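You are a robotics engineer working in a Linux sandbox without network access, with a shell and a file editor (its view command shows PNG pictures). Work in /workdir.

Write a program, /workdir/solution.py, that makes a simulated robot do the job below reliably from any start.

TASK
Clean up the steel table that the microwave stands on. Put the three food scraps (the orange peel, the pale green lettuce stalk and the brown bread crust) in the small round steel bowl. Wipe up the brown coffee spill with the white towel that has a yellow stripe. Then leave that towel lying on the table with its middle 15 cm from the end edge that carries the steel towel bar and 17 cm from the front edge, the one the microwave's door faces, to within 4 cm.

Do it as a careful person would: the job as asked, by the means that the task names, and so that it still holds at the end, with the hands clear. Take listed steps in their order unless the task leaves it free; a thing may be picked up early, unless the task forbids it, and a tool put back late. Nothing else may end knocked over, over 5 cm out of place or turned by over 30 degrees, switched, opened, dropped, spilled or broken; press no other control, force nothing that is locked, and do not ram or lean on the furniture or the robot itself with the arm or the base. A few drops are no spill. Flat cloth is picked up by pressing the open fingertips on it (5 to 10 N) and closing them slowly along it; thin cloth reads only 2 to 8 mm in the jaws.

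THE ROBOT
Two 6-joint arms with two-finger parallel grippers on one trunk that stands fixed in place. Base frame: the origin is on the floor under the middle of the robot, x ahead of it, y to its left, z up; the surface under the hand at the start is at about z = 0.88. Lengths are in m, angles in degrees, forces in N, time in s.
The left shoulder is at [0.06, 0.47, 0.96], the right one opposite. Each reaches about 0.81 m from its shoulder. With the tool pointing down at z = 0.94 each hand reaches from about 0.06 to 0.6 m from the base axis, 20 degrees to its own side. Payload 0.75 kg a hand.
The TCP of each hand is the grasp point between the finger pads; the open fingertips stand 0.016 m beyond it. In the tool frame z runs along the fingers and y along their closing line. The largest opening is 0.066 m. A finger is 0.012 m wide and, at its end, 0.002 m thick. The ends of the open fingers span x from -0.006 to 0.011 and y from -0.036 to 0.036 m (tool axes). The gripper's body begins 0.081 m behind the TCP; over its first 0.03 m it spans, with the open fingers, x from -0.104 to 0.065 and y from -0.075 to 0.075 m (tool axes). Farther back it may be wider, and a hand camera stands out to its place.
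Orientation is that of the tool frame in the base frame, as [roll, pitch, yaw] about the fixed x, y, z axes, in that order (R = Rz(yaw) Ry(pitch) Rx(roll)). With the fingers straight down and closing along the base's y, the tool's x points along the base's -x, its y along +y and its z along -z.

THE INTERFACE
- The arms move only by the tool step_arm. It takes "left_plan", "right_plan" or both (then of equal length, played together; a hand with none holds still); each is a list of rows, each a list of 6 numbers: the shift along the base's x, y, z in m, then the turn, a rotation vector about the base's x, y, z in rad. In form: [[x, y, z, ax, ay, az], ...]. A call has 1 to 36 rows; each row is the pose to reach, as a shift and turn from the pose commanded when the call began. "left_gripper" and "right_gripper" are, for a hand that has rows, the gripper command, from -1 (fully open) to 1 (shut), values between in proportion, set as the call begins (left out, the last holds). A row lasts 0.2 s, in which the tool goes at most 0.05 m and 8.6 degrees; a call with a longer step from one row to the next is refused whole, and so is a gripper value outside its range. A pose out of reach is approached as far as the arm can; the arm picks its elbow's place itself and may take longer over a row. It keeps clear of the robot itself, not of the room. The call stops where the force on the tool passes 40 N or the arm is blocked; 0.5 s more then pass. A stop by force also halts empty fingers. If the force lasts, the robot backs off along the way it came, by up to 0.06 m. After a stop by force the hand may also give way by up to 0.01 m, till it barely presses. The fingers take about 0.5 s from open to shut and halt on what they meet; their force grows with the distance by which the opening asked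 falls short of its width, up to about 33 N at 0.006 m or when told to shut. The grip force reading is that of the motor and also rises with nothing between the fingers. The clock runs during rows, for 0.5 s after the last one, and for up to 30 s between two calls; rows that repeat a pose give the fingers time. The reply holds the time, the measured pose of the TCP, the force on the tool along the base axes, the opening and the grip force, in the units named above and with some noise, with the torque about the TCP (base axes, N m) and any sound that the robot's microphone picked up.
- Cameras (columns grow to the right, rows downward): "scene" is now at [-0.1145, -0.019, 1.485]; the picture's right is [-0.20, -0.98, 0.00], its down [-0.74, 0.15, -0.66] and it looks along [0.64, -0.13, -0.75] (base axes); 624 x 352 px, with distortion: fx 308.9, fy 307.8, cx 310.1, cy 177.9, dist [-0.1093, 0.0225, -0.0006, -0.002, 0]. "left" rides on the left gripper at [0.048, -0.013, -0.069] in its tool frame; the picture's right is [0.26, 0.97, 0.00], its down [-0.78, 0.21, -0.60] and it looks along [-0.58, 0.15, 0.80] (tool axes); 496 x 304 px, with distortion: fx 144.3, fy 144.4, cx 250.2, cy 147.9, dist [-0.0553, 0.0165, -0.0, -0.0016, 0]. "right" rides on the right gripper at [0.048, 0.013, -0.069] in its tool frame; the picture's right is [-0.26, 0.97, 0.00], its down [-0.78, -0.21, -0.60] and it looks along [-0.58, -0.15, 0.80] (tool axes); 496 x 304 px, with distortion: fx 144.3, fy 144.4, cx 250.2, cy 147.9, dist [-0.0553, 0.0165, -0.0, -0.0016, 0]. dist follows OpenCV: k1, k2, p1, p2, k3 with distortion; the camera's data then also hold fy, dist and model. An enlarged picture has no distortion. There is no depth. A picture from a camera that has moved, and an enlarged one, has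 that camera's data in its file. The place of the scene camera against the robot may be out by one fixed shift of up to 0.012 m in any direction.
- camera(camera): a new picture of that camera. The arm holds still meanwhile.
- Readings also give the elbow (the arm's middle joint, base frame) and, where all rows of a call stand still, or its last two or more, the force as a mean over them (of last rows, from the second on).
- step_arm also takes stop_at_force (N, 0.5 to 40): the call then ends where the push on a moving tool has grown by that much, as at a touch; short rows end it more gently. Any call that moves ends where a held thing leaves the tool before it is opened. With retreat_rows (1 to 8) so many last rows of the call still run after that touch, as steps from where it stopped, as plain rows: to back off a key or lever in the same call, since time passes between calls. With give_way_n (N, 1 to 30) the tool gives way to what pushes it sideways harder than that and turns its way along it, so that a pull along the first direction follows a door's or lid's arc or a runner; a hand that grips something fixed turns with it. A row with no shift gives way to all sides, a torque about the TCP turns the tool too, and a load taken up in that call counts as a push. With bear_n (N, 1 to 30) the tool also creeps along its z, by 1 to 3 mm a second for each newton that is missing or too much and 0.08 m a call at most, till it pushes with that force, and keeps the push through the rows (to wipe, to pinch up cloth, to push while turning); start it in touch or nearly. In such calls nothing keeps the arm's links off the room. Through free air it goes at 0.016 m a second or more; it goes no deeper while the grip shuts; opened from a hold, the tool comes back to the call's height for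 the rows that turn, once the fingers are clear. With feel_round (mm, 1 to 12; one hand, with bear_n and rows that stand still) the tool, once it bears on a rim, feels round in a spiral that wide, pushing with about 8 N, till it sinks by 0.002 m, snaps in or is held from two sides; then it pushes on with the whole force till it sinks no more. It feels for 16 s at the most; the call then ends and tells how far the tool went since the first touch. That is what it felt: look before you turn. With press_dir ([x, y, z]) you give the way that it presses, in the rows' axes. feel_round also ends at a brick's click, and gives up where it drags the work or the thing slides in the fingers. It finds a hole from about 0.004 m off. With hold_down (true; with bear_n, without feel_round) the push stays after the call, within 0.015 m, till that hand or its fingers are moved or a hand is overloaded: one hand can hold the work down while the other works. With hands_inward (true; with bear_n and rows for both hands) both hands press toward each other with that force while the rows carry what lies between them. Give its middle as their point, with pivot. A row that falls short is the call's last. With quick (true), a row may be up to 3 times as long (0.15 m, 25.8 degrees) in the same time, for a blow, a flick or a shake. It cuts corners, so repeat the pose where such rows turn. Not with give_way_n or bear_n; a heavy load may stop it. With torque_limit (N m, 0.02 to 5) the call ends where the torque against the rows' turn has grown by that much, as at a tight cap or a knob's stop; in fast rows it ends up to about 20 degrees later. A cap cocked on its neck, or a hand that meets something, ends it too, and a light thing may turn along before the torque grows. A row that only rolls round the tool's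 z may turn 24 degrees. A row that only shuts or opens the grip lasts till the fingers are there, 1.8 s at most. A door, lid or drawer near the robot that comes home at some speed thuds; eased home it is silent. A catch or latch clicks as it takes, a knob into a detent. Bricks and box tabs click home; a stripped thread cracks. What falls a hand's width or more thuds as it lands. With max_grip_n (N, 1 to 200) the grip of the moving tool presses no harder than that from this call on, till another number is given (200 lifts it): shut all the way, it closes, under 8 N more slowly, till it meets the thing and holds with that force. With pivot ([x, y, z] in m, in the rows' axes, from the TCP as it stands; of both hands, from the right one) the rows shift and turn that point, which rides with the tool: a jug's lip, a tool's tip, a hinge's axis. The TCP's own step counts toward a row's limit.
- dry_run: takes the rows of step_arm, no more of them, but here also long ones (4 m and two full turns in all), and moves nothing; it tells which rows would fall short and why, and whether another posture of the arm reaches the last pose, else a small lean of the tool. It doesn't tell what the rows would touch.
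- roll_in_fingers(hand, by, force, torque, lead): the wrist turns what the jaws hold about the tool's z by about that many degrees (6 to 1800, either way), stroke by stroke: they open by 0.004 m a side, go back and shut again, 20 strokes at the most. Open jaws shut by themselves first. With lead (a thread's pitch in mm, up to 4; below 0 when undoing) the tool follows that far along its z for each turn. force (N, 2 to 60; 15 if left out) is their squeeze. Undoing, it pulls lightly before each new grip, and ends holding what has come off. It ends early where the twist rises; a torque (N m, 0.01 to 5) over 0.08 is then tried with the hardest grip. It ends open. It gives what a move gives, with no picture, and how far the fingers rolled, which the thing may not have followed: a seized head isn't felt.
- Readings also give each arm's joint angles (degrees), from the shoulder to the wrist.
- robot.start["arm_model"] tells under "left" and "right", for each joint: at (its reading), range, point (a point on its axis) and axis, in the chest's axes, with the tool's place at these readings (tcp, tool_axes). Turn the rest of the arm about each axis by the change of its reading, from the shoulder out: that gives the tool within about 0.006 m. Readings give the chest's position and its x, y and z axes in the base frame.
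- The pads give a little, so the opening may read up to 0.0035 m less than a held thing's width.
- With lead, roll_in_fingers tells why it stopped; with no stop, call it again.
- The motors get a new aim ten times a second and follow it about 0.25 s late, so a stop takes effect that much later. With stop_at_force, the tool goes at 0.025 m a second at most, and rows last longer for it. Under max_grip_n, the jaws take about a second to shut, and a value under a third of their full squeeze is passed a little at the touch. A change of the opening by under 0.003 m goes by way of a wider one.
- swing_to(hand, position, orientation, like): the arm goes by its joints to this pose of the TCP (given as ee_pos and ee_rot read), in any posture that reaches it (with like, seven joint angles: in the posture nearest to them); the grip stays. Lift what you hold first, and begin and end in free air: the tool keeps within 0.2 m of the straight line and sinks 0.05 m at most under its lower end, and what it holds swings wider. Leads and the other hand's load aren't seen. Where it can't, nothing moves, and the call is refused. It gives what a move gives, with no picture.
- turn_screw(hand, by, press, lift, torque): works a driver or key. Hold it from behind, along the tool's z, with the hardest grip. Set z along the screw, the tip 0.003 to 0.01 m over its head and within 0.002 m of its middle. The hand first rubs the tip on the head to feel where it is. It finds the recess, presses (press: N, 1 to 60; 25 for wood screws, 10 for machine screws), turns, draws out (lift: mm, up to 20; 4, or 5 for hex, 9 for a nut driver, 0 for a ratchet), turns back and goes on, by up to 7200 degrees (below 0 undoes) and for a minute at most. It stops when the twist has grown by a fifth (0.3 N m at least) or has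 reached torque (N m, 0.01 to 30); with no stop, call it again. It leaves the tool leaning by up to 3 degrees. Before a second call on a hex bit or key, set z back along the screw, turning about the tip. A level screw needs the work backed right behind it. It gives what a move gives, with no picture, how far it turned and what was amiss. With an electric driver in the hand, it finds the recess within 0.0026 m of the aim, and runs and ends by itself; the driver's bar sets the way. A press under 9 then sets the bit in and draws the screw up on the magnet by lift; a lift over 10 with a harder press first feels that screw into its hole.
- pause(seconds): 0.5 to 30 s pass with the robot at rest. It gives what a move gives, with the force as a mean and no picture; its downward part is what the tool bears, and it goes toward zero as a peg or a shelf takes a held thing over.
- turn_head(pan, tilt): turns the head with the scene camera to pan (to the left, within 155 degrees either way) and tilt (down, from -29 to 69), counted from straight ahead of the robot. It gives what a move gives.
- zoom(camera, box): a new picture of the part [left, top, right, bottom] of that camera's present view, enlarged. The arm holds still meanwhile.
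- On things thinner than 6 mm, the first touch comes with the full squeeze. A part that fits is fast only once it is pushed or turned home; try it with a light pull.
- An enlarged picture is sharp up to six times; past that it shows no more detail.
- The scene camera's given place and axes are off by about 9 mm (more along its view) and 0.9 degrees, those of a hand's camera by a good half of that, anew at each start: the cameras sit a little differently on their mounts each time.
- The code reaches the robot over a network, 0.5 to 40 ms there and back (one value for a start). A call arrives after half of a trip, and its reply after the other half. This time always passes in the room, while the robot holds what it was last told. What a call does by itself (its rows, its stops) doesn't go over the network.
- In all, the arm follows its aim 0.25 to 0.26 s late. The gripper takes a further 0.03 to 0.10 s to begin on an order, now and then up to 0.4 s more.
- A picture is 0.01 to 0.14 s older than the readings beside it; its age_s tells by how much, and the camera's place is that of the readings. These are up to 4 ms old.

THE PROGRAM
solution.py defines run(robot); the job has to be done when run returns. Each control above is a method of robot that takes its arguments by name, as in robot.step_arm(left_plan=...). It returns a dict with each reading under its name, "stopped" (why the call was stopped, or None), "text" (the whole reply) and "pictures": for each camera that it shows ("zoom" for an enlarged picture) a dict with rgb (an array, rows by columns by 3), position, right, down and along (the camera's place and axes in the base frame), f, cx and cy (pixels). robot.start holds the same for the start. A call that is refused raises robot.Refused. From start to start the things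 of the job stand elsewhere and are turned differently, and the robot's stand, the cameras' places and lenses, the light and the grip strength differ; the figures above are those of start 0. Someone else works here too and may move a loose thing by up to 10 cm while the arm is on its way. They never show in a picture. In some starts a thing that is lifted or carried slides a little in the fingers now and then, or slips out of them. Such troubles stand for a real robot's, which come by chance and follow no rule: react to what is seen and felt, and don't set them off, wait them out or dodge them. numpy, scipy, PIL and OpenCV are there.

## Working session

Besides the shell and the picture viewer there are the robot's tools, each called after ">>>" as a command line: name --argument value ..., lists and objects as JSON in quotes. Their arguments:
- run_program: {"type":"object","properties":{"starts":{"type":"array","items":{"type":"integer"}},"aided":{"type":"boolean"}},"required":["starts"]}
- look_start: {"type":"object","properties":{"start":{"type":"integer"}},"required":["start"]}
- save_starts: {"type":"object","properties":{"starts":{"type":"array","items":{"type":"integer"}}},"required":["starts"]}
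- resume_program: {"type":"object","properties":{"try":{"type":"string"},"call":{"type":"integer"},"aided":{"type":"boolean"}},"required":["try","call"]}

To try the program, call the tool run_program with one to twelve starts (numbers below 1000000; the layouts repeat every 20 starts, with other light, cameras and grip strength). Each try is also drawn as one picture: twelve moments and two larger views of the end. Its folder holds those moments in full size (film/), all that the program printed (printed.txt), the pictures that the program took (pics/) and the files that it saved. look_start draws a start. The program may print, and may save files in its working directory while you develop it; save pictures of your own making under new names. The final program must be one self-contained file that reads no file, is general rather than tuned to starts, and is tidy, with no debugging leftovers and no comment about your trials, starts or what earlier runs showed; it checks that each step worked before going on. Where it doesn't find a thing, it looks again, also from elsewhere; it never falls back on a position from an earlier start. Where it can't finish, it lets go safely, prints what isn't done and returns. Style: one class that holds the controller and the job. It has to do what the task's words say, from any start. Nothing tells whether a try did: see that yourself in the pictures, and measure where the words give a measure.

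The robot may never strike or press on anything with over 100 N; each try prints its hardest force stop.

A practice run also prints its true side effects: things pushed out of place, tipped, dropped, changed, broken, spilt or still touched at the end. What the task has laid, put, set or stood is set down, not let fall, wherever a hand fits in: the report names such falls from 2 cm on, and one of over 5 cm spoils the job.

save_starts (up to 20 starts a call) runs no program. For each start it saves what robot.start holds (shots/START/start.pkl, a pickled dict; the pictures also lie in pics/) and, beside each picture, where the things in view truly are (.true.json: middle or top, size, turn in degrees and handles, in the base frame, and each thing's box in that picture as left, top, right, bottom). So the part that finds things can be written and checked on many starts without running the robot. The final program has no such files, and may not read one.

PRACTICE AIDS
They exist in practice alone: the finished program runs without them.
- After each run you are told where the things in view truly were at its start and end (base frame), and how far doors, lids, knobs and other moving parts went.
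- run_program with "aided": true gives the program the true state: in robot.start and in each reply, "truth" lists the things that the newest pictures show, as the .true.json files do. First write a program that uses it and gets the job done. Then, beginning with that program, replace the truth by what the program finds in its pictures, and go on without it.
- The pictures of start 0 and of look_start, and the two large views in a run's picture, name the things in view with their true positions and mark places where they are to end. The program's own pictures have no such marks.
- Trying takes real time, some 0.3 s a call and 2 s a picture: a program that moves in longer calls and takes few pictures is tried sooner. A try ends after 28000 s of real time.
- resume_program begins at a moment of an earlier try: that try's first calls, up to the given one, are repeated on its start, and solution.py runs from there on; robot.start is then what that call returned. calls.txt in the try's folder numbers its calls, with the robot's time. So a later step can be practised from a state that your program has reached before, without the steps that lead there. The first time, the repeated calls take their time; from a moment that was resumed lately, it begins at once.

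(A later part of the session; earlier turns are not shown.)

```bash
cd /workdir && cat dev/p4_look.py dev/p5_scraps.py
```

```text
    # ------------------------------------------------------------------ looking

    def picture(self, camera, box=None):
        """A picture or an enlargement with the camera's true place, as far as that is known."""
        if box is None:
            pic = self.robot.camera(camera=camera)["pictures"][camera]
        else:
            pic = self.robot.zoom(camera=camera, box=box)["pictures"]["zoom"]
        if camera == "scene":
            return self.corrected(pic, self.head_error, pic["position"])
        if box is None:
            self.calibrate(camera, pic, self.pose(camera))
        return self.corrected(pic, self.misreading(camera, self.pose(camera)), self.reading(camera, "ee_pos"))

    def calibrate(self, hand, pic, pose):
        """Work out the joints' offsets from all that the hand's camera has shown so far."""
        self.edges[hand].append((self.find_edges(pic, hand), self.jacobian(hand, pose)[:, 3:]))
        if sum(len(edges) for edges, _ in self.edges[hand]) > 20:
            self.offsets[hand] = self.fit_angles(self.edges[hand], OFFSET_SPREAD)

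    def enlargement(self, camera, view, places):
        """An enlargement, exposed for itself, of the part of a camera's view that shows these places."""
        corners = self.project(view, self.at_height(places, TABLE_Z))
        size = np.array(view["rgb"].shape[1::-1])
        low = np.clip(corners.min(axis=0), 0, size - 40)
        high = np.clip(corners.max(axis=0), low + 30, size)
        return self.picture(camera, [int(value) for value in (*low, *high)])

    def zoom(self, us, vs):
        return self.enlargement("scene", self.view, self.to_base(self.grid(us, vs).reshape(-1, 2)))

    def turn_head(self, pan, tilt):
        self.head_error[3:] = 0
        self.readings = self.robot.turn_head(pan=float(np.clip(pan, -150, 150)), tilt=float(np.clip(tilt, 0, 68)))
        self.view = self.picture("scene")

    def face_table(self):
        toward = self.at_height(self.to_base([0.35, 0.27]), TABLE_Z) - self.view["position"]
        self.turn_head(self.bearing(toward), np.degrees(np.arctan2(-toward[2], np.linalg.norm(toward[:2]))))

    def level_head(self):
        """Take out the head camera's tilt."""
        self.head_error[3:5] = self.fit_angles([(self.find_edges(self.view), np.eye(3))], np.radians([1, 1, 1.5]))[:2]
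        self.view = self.corrected(self.view, self.head_error, self.view["position"])
        self.find_table(self.view)

    def locate_table(self):
        pan, tilt = self.readings["head pan, tilt"]
        for turn, dip in [(0, tilt)] + list(itertools.product((0, 35, -35, 80, -80), (38, 25))):
            self.turn_head(pan + turn, dip)
            if not self.find_table(self.view):
                continue
            self.face_table()
            if self.find_table(self.view):
                self.level_head()
                close = self.zoom((-0.08, 0.84), (-0.03, 0.45))
                self.refine_table(close)
                self.microwave = self.find_microwave(self.view, close)
                if self.microwave is not None:
                    return
        raise Trouble("the table with the microwave was not found")

    def realign(self, correction):
        """Shift all that the head has seen, so that it agrees with a hand's camera."""
        self.head_error[:2] += correction
        self.corner = self.corner + correction
        self.view = dict(self.view, position=self.view["position"] + np.r_[correction, 0])
        for thing in (self.bowl, self.towel, *self.scraps):
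            if thing is not None:
                thing["xy"] = thing["xy"] + correction

    def loose_scraps(self, pic, hidden=False):
        """Scraps that the picture shows outside the bowl, leaving out the towel's stripe."""
        if self.bowl is not None:
            hidden = hidden | self.bowl_mask(pic, self.bowl["xy"])
        scraps = self.find_scraps(pic, hidden)
        if self.towel is None:
            return scraps
        stripe = {"xy": self.towel["xy"] - STRIPE_TO_MIDDLE * self.towel["inward"], "turn": self.towel["turn"],
                  "size": np.array([TOWEL_SIZE[0], 0.016])}
        return [scrap for scrap in scraps
                if self.slab_gap(self.at_height([scrap["xy"]], TABLE_Z), 0, stripe, 0.01) > 0.008]

    def notice(self, pics):
        """Add the things that these pictures show, the closest view first, to those that are known."""
        for pic in pics:
            self.towel = self.towel or self.find_towel(pic)
            if self.spill is None:
                self.spill = self.find_spill(pic)
        if self.bowl is None:
            place, score = self.find_bowl(pics[-1], self.to_base([0.42, 0.25]), 0.48)
            self.bowl = {"xy": place} if score > 0.4 else None
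        sightings = [scrap for pic in pics for scrap in self.loose_scraps(pic)]
        for scrap in sorted(sightings, key=lambda scrap: not scrap["whole"]):
            if all(np.linalg.norm(scrap["xy"] - other["xy"]) > 0.028 for other in self.scraps):
                self.scraps.append(scrap)

    def look_from(self, hand, pose):
        self.travel(hand, pose, tolerance=0.015)
        self.notice([self.picture(hand)])

    def survey(self, enough):
        """With the arms out of the way, find the things anew; where that is not enough, look from elsewhere."""
        for hand in HANDS:
            self.insist(self.park, hand)
        self.bowl, self.towel, self.scraps = None, None, []
        self.notice([self.zoom((-0.02, 0.44), (-0.02, 0.4)), self.zoom((0.34, 0.8), (-0.02, 0.36)),
                     self.zoom((-0.08, 0.84), (-0.03, 0.45))])
        if not enough():
            self.notice([self.picture("scene")])
        for hand in HANDS:
            for spot in self.to_base([[0.15, 0.3], [0.15, 0.1], [0.3, 0.15], [0.45, 0.17], [0.6, 0.17], [0.75, 0.17]]):
                pose = None if enough() else self.plan_look(hand, spot)
                if pose is not None:
                    self.attempt(self.look_from, hand, pose)
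            self.insist(self.park, hand)
        return enough()

    def check_scrap(self, hand, scrap):
        """Look at a scrap from close by. If it is not there, it has been moved, unless the head has insisted twice."""
        allowed = 0.02 if self.aligned else 0.05
        view = self.picture(hand)
        close = self.enlargement(hand, view, scrap["xy"] + (allowed + 0.025) * self.unit(np.arange(0, 360, 30)))
        seen = [other for pic in (close, view) for other in self.loose_scraps(pic)
                if np.linalg.norm(other["xy"] - scrap["xy"]) < allowed]
        if not seen:
            place = self.to_table(scrap["xy"])
            if sum(np.linalg.norm(place - other) < 0.01 for other in self.unseen) > 1:
                return
            self.unseen.append(place)
            self.aligned = False
            raise Trouble("a scrap is no longer where it was")
        nearest = min(seen, key=lambda other: np.linalg.norm(other["xy"] - scrap["xy"]) + 0.02 * (not other["whole"])
                      + 0.03 * abs(np.log(other["size"].prod() / scrap["size"].prod())))
        self.realign(nearest["xy"] - scrap["xy"])
        if nearest["whole"] and nearest["size"].prod() > 0.7 * scrap["size"].prod():
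            square = scrap["size"][0] < 1.25 * scrap["size"][1]
            scrap["turn"] += self.wrap(nearest["turn"] - scrap["turn"], 90 if square else 180)

    def check_bowl(self):
        """Look past the hand whether the bowl still stands where it stood, and tell if so."""
        u, v = self.to_table(self.bowl["xy"])
        place, score = self.find_bowl(self.zoom((u - 0.19, u + 0.19), (v - 0.15, v + 0.22)), self.bowl["xy"], 0.12)
        if score < 0.25:
            raise Trouble("the bowl is no longer where it was")
        if np.linalg.norm(place - self.bowl["xy"]) < 0.008:
            return True
        self.bowl["xy"] = place
        return False

    def check_towel(self, hand):
        """Look at the towel from close by; if it is not where the head saw it, it has been moved."""
        seen = self.find_towel(self.picture(hand))
        if seen is None or np.linalg.norm(seen["xy"] - self.towel["xy"]) > (0.03 if self.aligned else 0.06):
            self.aligned = False
            raise Trouble("the towel is no longer where it was")
        if not self.aligned:
            self.realign(seen["xy"] - self.towel["xy"])

    def tints(self):
        """A grid of (u, v) around the spill, how brown the table looks there, and where it lies bare."""
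        low, high = self.spill.min(axis=0) - 0.07, self.spill.max(axis=0) + [0.07, 0.12]
        cells = self.grid(*[np.arange(first, last, 0.003) for first, last in zip(low, high)])
        pic, places = self.zoom(*zip(low, high)), self.to_base(cells)
        red, _, blue = cv2.split(self.smoothed(pic, 2) + 10)
        tint, bare = self.sample(pic, np.log(red / blue), places, TABLE_Z)
        points = self.at_height(places, TABLE_Z)[..., None, :]
        bare &= self.on_table(places, 0.015) & (self.furniture_gap(points, 0) > 0.04)
        for thing in (self.towel, *self.scraps):
            bare &= self.slab_gap(points, 0, thing, SCRAP_HEIGHT) > 0.018
        return cells, tint, bare

    def clean_tints(self):
        """How the table around the spill would look if it were clean."""
        cells, tint, bare = self.tints()
        spill = cv2.fillConvexPoly(np.zeros(tint.shape, np.uint8), np.int32((self.spill - cells[0, 0]) / 0.003), 1)
        bare &= cv2.dilate(spill, np.ones((9, 9))) == 0
        total, weight = (cv2.GaussianBlur(np.float32(values), (0, 0), 8) for values in (tint * bare, bare))
        return np.where(bare, tint, total / (weight + 1e-9))

    def find_stain(self, clean):
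        """The (u, v) of all that looks browner than the clean table, if it is more than a few drops."""
        cells, tint, bare = self.tints()
        excess = tint - clean
        stains = self.blobs(self.opened(bare & (excess - np.percentile(excess[bare], 35) > 0.06)), 25)
        return cells[np.any(stains, axis=0)] if stains else None

    # ------------------------------------------------------------------ the scraps

    def choose_scrap(self):
        """The scrap that is safest to take next, the hand for it, and whether that hand can get it into the bowl."""
        options = []
        for scrap, (hand, other) in itertools.product(self.scraps, (HANDS, HANDS[::-1])):
            cost, pose, _ = self.plan_grasp(hand, scrap)
            if np.isinf(cost):
                continue
            load = self.load_shape(scrap, pose)
            if not self.aligned:
                cost += self.shortfall(self.gaps(hand, pose, FULL_OPENING)["furniture"], 0.1, 0.02)
            direct = self.plan_drop(hand, load)[0]
            options.append((cost + direct, scrap, hand, True))
            if direct > 12:
                detour = 10 + self.plan_drop(other, load)[0] + self.plan_relay(hand, other, scrap)[0]
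                options.append((cost + detour, scrap, hand, False))
        cost, *choice = min(options, key=lambda option: option[0], default=(np.inf,))
        if np.isinf(cost):
            raise Trouble("no hand can get a scrap to the bowl")
        return choice

    def holds(self, hand):
        return self.reading(hand, "grip_width") > 0.008

    def pick_up(self, hand, scrap):
        """Line up on a scrap by the hand's camera, feel for the table, grip lightly and lift."""
        _, pose, opening = self.plan_grasp(hand, scrap)
        self.set_opening(hand, FULL_OPENING)
        for _ in range(3):
            earlier = pose
            self.travel(hand, self.backed_off(pose + 0.025 * UP, 0.04 if self.aligned else 0.06), scrap)
            self.check_scrap(hand, scrap)
            _, pose, opening = self.plan_grasp(hand, scrap, earlier)
            if pose is None:
                raise Trouble("the scrap is out of reach")
            if np.linalg.norm(pose[:2] - earlier[:2]) < 0.02 and np.abs(pose[3:] - earlier[3:]).max() < 15:
                break
        self.failed_grasps.append((hand, pose))
        if opening != self.opening[hand]:
            self.set_opening(hand, opening)
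        self.follow(hand, [pose + 0.037 * UP], 0.012)
        self.settle(hand, pose + 0.037 * UP, 0.007)
        before = scrap["xy"]
        self.check_scrap(hand, scrap)
        pose[:2] += scrap["xy"] - before
        self.settle(hand, pose + 0.037 * UP, 0.006)
        if self.sink(hand, pose) > 0.009:
            raise Trouble("the fingers touched something above the table")
        self.set_opening(hand, 0, rows=7, max_grip_n=5)
        if not self.holds(hand):
            raise Trouble("the fingers closed on nothing")
        self.opening[hand] = float(self.reading(hand, "grip_width"))
        self.load[hand] = {"shape": self.load_shape(scrap, pose), "from": pose}
        self.scraps = [other for other in self.scraps if other is not scrap]
        self.rise(hand, 0.022)
        self.follow(hand, [self.backed_off(pose + 0.025 * UP, 0.04)], 0.015)
        self.check_hold(hand)
        self.failed_grasps.pop()

    def check_hold(self, hand):
        if not self.holds(hand):
            raise Trouble("the scrap slipped out of the fingers")

    def let_go(self, hand, room):
        self.set_opening(hand, self.reading(hand, "grip_width") + room, rows=3)
        self.load[hand] = None

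    def set_down(self, hand, pose):
        """Lay the scrap in the hand on the table."""
        self.travel(hand, self.backed_off(pose + 0.025 * UP, 0.04))
        self.follow(hand, [pose + 0.032 * UP], 0.015)
        self.check_hold(hand)
        self.sink(hand, pose)
        self.let_go(hand, 0.02)
        self.rise(hand, 0.025)
        self.follow(hand, [self.backed_off(pose + 0.025 * UP, 0.04)], 0.02)

    def put_in_bowl(self, hand):
        """Carry the scrap in the hand over the bowl and lay it on the bottom."""
        pose = None
        for _ in range(3):
            cost, pose = self.plan_drop(hand, self.load[hand]["shape"], pose)
            if np.isinf(cost):
                raise Trouble("the bowl is out of reach")
            above = np.r_[pose[:2], CARRY_Z, pose[3:]]
            self.travel(hand, above + np.r_[-0.05 * self.unit(pose[3]), 0.005, 0, 0], tolerance=0.01)
            self.check_hold(hand)
            if self.check_bowl():
                break
        else:
            raise Trouble("the bowl does not stand still")
        self.follow(hand, [above], 0.015)
        self.settle(hand, above, 0.007)
        self.check_hold(hand)
        self.sink(hand, pose)
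        self.check_hold(hand)
        if self.pose(hand)[2] > TABLE_Z + BOWL_HEIGHT + 0.006:
            raise Trouble("the scrap touched something above the bowl")
        self.let_go(hand, 0.012)
        self.delivered += 1
        self.rise(hand, CARRY_Z + 0.015 - self.pose(hand)[2])

    def carry(self, hand, scrap, direct):
        """Take a scrap to the bowl, or to where the other hand can reach it."""
        self.pick_up(hand, scrap)
        if direct:
            self.put_in_bowl(hand)
        else:
            self.set_down(hand, self.plan_relay(hand, HANDS[hand == "left"])[1])

    def clear_scraps(self):
        for _ in range(16):
            if not self.survey(lambda: self.bowl and (self.scraps or self.delivered >= SCRAP_COUNT)):
                raise Trouble("the bowl or a scrap was not found")
            if not self.scraps:
                return
            scrap, hand, direct = self.choose_scrap()
            self.attempt(self.carry, hand, scrap, direct)
        raise Trouble("a scrap is still on the table")
```

```bash
cd /workdir && cat dev/p6_towel.py dev/p7_job.py dev/debug_tail.py dev/build.sh dev/log.sh dev/ed.py dev/pinches.sh; cat dev/t4.py; cat dev/x_pinch.py
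```

```text
    # ------------------------------------------------------------------ the towel

    def pinch_towel(self, hand, pose):
        """Press the open fingertips on the towel's middle and close them slowly along it."""
        self.set_opening(hand, FULL_OPENING, max_grip_n=200)
        over_stripe = -0.045 * self.towel["inward"] - 0.04 * self.unit(pose[3])
        self.travel(hand, pose + np.r_[over_stripe, 0.09, 0, 0], self.towel, 0.012)
        before = self.towel["xy"]
        self.check_towel(hand)
        pose[:2] += self.towel["xy"] - before
        self.follow(hand, [pose + 0.03 * UP], 0.02)
        self.sink(hand, pose)
        roll = np.radians(PINCH_ROLLS[self.failed_pinches % len(PINCH_ROLLS)])
        if roll:
            self.play(hand, np.r_[0, 0, 0, roll * self.unit(pose[3]), 0][None])
        self.failed_pinches += 1
        for opening in (FULL_OPENING, 0.05, 0.033, 0.016, 0, 0):
            self.set_opening(hand, opening, rows=3, bear_n=5.5, press_dir=DOWN)
        self.check_pinch(hand)
        self.failed_pinches -= 1

    def check_pinch(self, hand):
        if not 0.0015 < self.reading(hand, "grip_width") < 0.025:
            raise Trouble("the towel is not between the fingers")

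    def release_towel(self, hand):
        """Opening the fingers where they rest spreads the fold out again."""
        self.set_opening(hand, FULL_OPENING, rows=5)
        self.rise(hand, TABLE_Z + 0.08 - self.pose(hand)[2])

    def slide_towel(self, hand, pose, path):
        """Pinch the towel, slide its middle along a path of (u, v) under light pressure, and let go."""
        self.pinch_towel(hand, pose)
        offset = self.pose(hand)[:2] - self.towel["xy"]
        square = pose[3] - self.wrap(self.towel["turn"] - self.bearing(self.axes[1]), 90)
        for places in np.array_split(self.to_base(path) + offset, max(len(path) // 2, 1)):
            height = self.pose(hand)[2]
            self.follow(hand, [np.r_[xy, height, square, pose[4]] for xy in places], 0.016, led=False,
                        bear_n=5, press_dir=DOWN)
            self.check_pinch(hand)
        self.release_towel(hand)

    def wipe_path(self, stain):
        """Strokes to and fro over a stain, ending where the towel leaves the spill's place in view."""
        low, high = stain.min(axis=0), stain.max(axis=0)
        spread = max((high[0] - low[0]) / 2 - 0.02, 0.01)
        lanes = np.maximum((low[0] + high[0]) / 2 + spread * np.array([0, 1, -1, 0.5, -0.5, 1, -1, 0]), 0.09)
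        near, far = max(low[1] - 0.045, 0.11), high[1] + 0.035
        aside = self.spill[:, 1].min() - 0.115
        if aside < 0.08:
            aside = self.spill[:, 1].max() + 0.115
        return np.array([[u, v] for u in lanes for v in (near, far)] + [[lanes[-1], near], [lanes[-1], aside]])

    def find_towel_again(self):
        if not self.survey(lambda: self.towel and self.spill is not None):
            raise Trouble("the towel or the spill was not found")

    def wipe_spill(self):
        self.find_towel_again()
        clean, stain = self.clean_tints(), self.spill
        for _ in range(5):
            path = self.wipe_path(stain)
            wiped = self.attempt(self.slide_towel, *self.plan_pinch(path), path)
            self.find_towel_again()
            if wiped:
                stain = self.find_stain(clean)
            if stain is None:
                return
        raise Trouble("coffee is still on the table")

    def lay_towel(self):
        for tolerance in (0.012, 0.018, 0.022, 0.026, 0.03, 0.034):
            if not self.survey(lambda: self.towel):
                raise Trouble("the towel was not found")
            if np.linalg.norm(self.to_table(self.towel["xy"]) - TOWEL_GOAL) < tolerance:
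                return
            self.attempt(self.slide_towel, *self.plan_pinch([TOWEL_GOAL]), [TOWEL_GOAL])
        raise Trouble("the towel is not in its place")

    # ------------------------------------------------------------------ the job

    def attempt(self, action, hand, *details):
        """Tell whether an action of a hand worked; if not, leave that hand empty and off the table."""
        try:
            action(hand, *details)
        except Trouble as trouble:
            print(f"Looking again, because {trouble}.")
            self.insist(self.free_hand, hand)
            return False
        return True

    def insist(self, action, hand):
        """Do something that the job cannot go on without; if it is stopped, try again from higher up."""
        for _ in range(2):
            try:
                return action(hand)
            except Trouble as trouble:
                print(f"Trying again, because {trouble}.")
                self.play(hand, np.array([[0, 0, 0.012, 0, 0, 0], [0, 0, 0.024, 0, 0, 0]]))
        return action(hand)

    def free_hand(self, hand):
        """Put back the scrap that the hand still holds, open it and lift it off the table."""
        if self.load[hand] is not None and self.holds(hand):
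            self.rise(hand, CARRY_Z - self.pose(hand)[2] if self.pose(hand)[2] > TABLE_Z + 0.025 else 0.02)
            self.set_down(hand, self.load[hand]["from"])
        if self.load[hand] is None and self.opening[hand] == 0:
            self.set_opening(hand, FULL_OPENING, rows=5)
        self.load[hand] = None
        self.rise(hand, TABLE_Z + 0.045 - self.pose(hand)[2])

    def withdraw(self):
        for hand in HANDS:
            for step in (self.free_hand, self.park):
                try:
                    self.insist(step, hand)
                except Trouble as trouble:
                    print(f"The {hand} hand is not clear, because {trouble}.")

    def run(self):
        steps = {"putting the scraps in the bowl": self.clear_scraps, "wiping up the spill": self.wipe_spill,
                 "laying the towel in its place": self.lay_towel}
        try:
            for hand in HANDS:
                self.insist(self.park, hand)
            self.locate_table()
        except Trouble as trouble:
            print(f"Not done: {', '.join(steps)}, because {trouble}.")
            return
        for name, step in steps.items():
            try:
                step()
                print(f"Done: {name}.")
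            except Trouble as trouble:
                print(f"Not done: {name}, because {trouble}.")
            self.withdraw()


def run(robot):
    TableCleaner(robot).run()


import time as _time, traceback as _tb
_log=open('log.txt','w'); np.set_printoptions(precision=4,suppress=True,linewidth=250)
def LOG(*a): print(*a,file=_log,flush=True)
class _Proxy:
    def __init__(s,r): s._r=r; s.start=r.start; s.Refused=r.Refused; s.n=0
    def __getattr__(s,name):
        f=getattr(s._r,name)
        def g(**kw):
            s.n+=1; r=f(**kw)
            if name=='step_arm':
                h='left' if 'left_plan' in kw else 'right'; p=np.array(kw[h+'_plan'])
                extra=[l for l in r['text'].split('\n') if not l.startswith(('t:','stops so far','left_','right_','chest','head pan','left joints','right joints'))]
                LOG(f"  #{s.n} t{r['t']:.1f} {h[0]} n{len(p)} d{(p[-1,:3]*1e3).round(0)}",{k:(round(v,2) if isinstance(v,float) else v) for k,v in kw.items() if 'plan' not in k and k!='press_dir'} or '',r[h+'_ee_pos'],r[h+'_ee_rot'],'F',r[h+'_contact_force'],'w',r[h+'_grip_width'],r[h+'_grip_force'],'STOP '+str(r['stopped'])[:75] if r['stopped'] else '',' '.join(x for x in extra if not x.startswith('stopped'))[:160])
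            else: LOG(f"  #{s.n} {name} {kw}")
            if name in('camera','zoom'):
                import json as _j
                for k,p in r['pictures'].items():
                    cv2.imwrite(f'c{s.n:03d}_{k}.png',p['rgb'][...,::-1]); _j.dump({a:(b.tolist() if isinstance(b,np.ndarray) else b) for a,b in p.items() if a!='rgb'},open(f'c{s.n:03d}_{k}.json','w'))
            if name in('camera','zoom') and r.get('truth'):
                LOG('      truth',[(t['name'][:6],t['centre'],t.get('yaw')) for t in r['truth'] if 'micro' not in t['name']])
            return r
        return g
def _short(x):
    if isinstance(x,dict): return 'pic' if 'rgb' in x else {k:_short(v) for k,v in x.items() if k not in('shape','inward')}
    if isinstance(x,(list,tuple)): return [_short(v) for v in x]
    if isinstance(x,np.ndarray): return x.round(4).tolist() if x.size<8 else f'arr{x.shape}'
    if isinstance(x,(float,np.floating)): return round(float(x),4)
    if callable(x): return 'fn'
    if isinstance(x,np.bool_): return bool(x)
    return x
def _trace(name,after=None):
    f=getattr(TableCleaner,name,None)
    if f is None: return
    def g(self,*a,**k):
        try: r=f(self,*a,**k)
        except Trouble as e:
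            LOG(name,'TROUBLE',e); raise
        LOG(name,_short(a),'->',_short(r),_short(after(self)) if after else ''); return r
    setattr(TableCleaner,name,g)
_trace('locate_table',lambda s:(s.corner,s.axes[1],s.microwave)); _trace('survey',lambda s:(s.bowl,s.towel,s.scraps))
_trace('check_bowl',lambda s:s.bowl); _trace('check_scrap',lambda s:s.scene_shift)
for _n in 'choose_scrap pick_up put_in_bowl set_down free_hand travel pinch_towel find_stain check_towel find_towel release_towel plan_pinch plan_drop_ sink'.split(): _trace(_n)
_fb=TableCleaner.find_bowl
def _fb2(self,pic,near,span):
    r=_fb(self,pic,near,span); LOG('   find_bowl',_short(near),span,'->',_short(r)); return r
TableCleaner.find_bowl=_fb2
_lo=TableCleaner.sink
def _lo2(self,hand,pose):
    if self.load[hand] is not None and self.bowl and np.linalg.norm(pose[:2]-self.bowl['xy'])<0.06:
        LOG('ABOVE',hand,_short(self.pose(hand)),_short(self.bowl['xy'])); self.picture(hand)
    return _lo(self,hand,pose)
TableCleaner.sink=_lo2
def run(robot):
    t=_time.time(); p=_Proxy(robot); c=TableCleaner(p)
    try: c.run()
    except Exception: print(_tb.format_exc()[-900:])
    print('real',round(_time.time()-t),'sim',c.readings['t'],'calls',p.n)
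#!/bin/bash
cd /workdir; cat dev/p[0-9]_*.py > solution.py
if [ "$1" != final ]; then cat dev/debug_tail.py >> solution.py; [ -n "$1" ] && cat $1 >> solution.py; fi
python3 -m py_compile solution.py && wc -l solution.py
#!/bin/bash
# usage: log.sh run from to  (call numbers)
awk -v a=$2 -v b=$3 '/^  #/{n=substr($1,2)+0} n>=a&&n<=b' /workdir/runs/$1/log.txt | grep -v -E '^      truth|find_towel|#[0-9]+ (zoom|camera)' | sed -E "s/, 'size': \[[0-9., ]*\], 'whole': True, 'green': (True|False)//g; s/ -> None//; s/'xy': //g; s/'turn': //g" | cut -c1-${4:-210}
def sub(path,a,b):
    s=open('/workdir/dev/'+path).read(); assert s.count(a)==1,(path,s.count(a),a); open('/workdir/dev/'+path,'w').write(s.replace(a,b))
def swap(path,first,following,new):
    """replace from the line starting `first` up to `following` (None = end)"""
    s=open('/workdir/dev/'+path).read(); i=s.index(first); j=len(s) if following is None else s.index(following,i+1)
    open('/workdir/dev/'+path,'w').write(s[:i]+new+s[j:])
#!/bin/bash
for r in "$@"; do echo == $r
awk '/^plan_pinch/{print substr($0,index($0,"->"),80)} /^check_towel T/{print "   ",$0} /bear_n.: 5.5/{k++; if(k%6==1||k%6==0){s=$0; sub(/.*\} /,"",s); print "   ",$1,s}} /truth.*yellow/{match($0,/yellow., \[[^]]*\]/); t=substr($0,RSTART+9,RLENGTH-9)} /^survey/{if(p)print "    towel truth",t} /^plan_pinch/{p=1}' /workdir/runs/$r/log.txt; done
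# offline check of the calibration on the saved start pictures
import sys,time; sys.path.insert(0,'dev')
from test_plan import *
np.set_printoptions(precision=1,suppress=True,linewidth=200,formatter={'float':lambda x:f'{x:5.1f}'})
N=['orange peel','lettuce stalk','bread crust']
for s in range(20):
    c,T=world(s); st=c.readings; line=f'{s:2d}'; t=time.time()
    def errs(pic):
        o=[]
        for x in c.find_scraps(pic):
            n=min(N,key=lambda n:np.linalg.norm(x['xy']-T[n]['centre'][:2])); e=(x['xy']-T[n]['centre'][:2])*1e3
            if np.linalg.norm(e)<70 and x['whole']: o.append(e)
        return np.median(o,axis=0) if o else '     --      '
    pic=st['pictures']['scene']; a=c.fit_angles([(c.find_edges(pic),np.eye(3))],np.radians([1,1,1.5]))
    line+=f" head {np.degrees(a)} {errs(pic)}>{errs(c.corrected(pic,np.r_[0,0,0,a[:2],0],pic['position']))}"
    for h in('left','right'):
        pic=st['pictures'][h]; c.calibrate(h,pic,c.pose(h)); q=c.corrected(pic,c.misreading(h,c.pose(h)),c.reading(h,'ee_pos'))
        line+=f" | {h[0]} n{len(c.edges[h][0][0]):3d} {np.degrees(c.offsets[h][[0,3,4,5]])} {errs(pic)}>{errs(q)}"
    print(line)
print(time.time()-t)

def run(robot):
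    t=_time.time(); p=_Proxy(robot); c=TableCleaner(p)
    for h in HANDS: c.park(h)
    c.locate_table(); c.survey(lambda: c.towel)
    hand,pose0=c.plan_pinch(c.wipe_path(c.spill)); out=[]
    c.set_opening(hand,FULL_OPENING,max_grip_n=200)
    xy=np.array([t['centre'][:2] for t in robot.camera(camera='scene')['truth'] if 'towel' in t['name']][0])
    sq=pose0[3]-c.wrap(pose0[3]-c.towel['turn'],90); az=c.azimuth(hand,xy)
    c.travel(hand,np.r_[xy,0.96,sq,0],c.towel,0.012)
    V=[(0,0,8,4),(0,0,8,0),(16,0,5.5,4),(16,15,8,4),(16,0,8,4),(16,0,8,0),(0,0,12,4),(28,0,8,4),(0,15,8,4)]
    for lean,off,force,steps in V:
        name=f'L{lean} off{off} {force}N st{steps}'; LOG('VARIANT',name)
        pose=c.touching(xy[None],np.array([sq+off*np.sign(az-sq)]),np.array([float(lean)]))[0]+TOWEL_HEIGHT*UP
        try:
            c.follow(hand,[pose+0.025*UP],0.02); c.shift(hand,[0,0,-0.02],led=False)
        except Trouble as e: print(name,e); continue
        f0=c.reading(hand,'contact_force')[2]; g=[]
        c.set_opening(hand,FULL_OPENING,rows=12,bear_n=force,press_dir=DOWN)
        z1=c.pose(hand)[2]-pose[2]; f1=c.reading(hand,'contact_force')[2]
        if steps:
            for o in np.linspace(FULL_OPENING,0,steps+1)[1:]:
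                c.set_opening(hand,o,rows=3,bear_n=force,press_dir=DOWN); g.append(float(c.reading(hand,'grip_force')))
        else:
            c.set_opening(hand,0,rows=8,bear_n=force,press_dir=DOWN,max_grip_n=7); c.set_opening(hand,0,rows=2,bear_n=force,press_dir=DOWN,max_grip_n=200)
        c.picture(hand)
        print(f"{name}: F {f0}>{f1} z {z1*1e3:.1f}>{(c.pose(hand)[2]-pose[2])*1e3:.1f} w {c.reading(hand,'grip_width')*1e3:.1f} g {g}")
        c.set_opening(hand,FULL_OPENING,rows=4); c.rise(hand,0.025)
    print('real',round(_time.time()-t),'sim',c.readings['t'])
```

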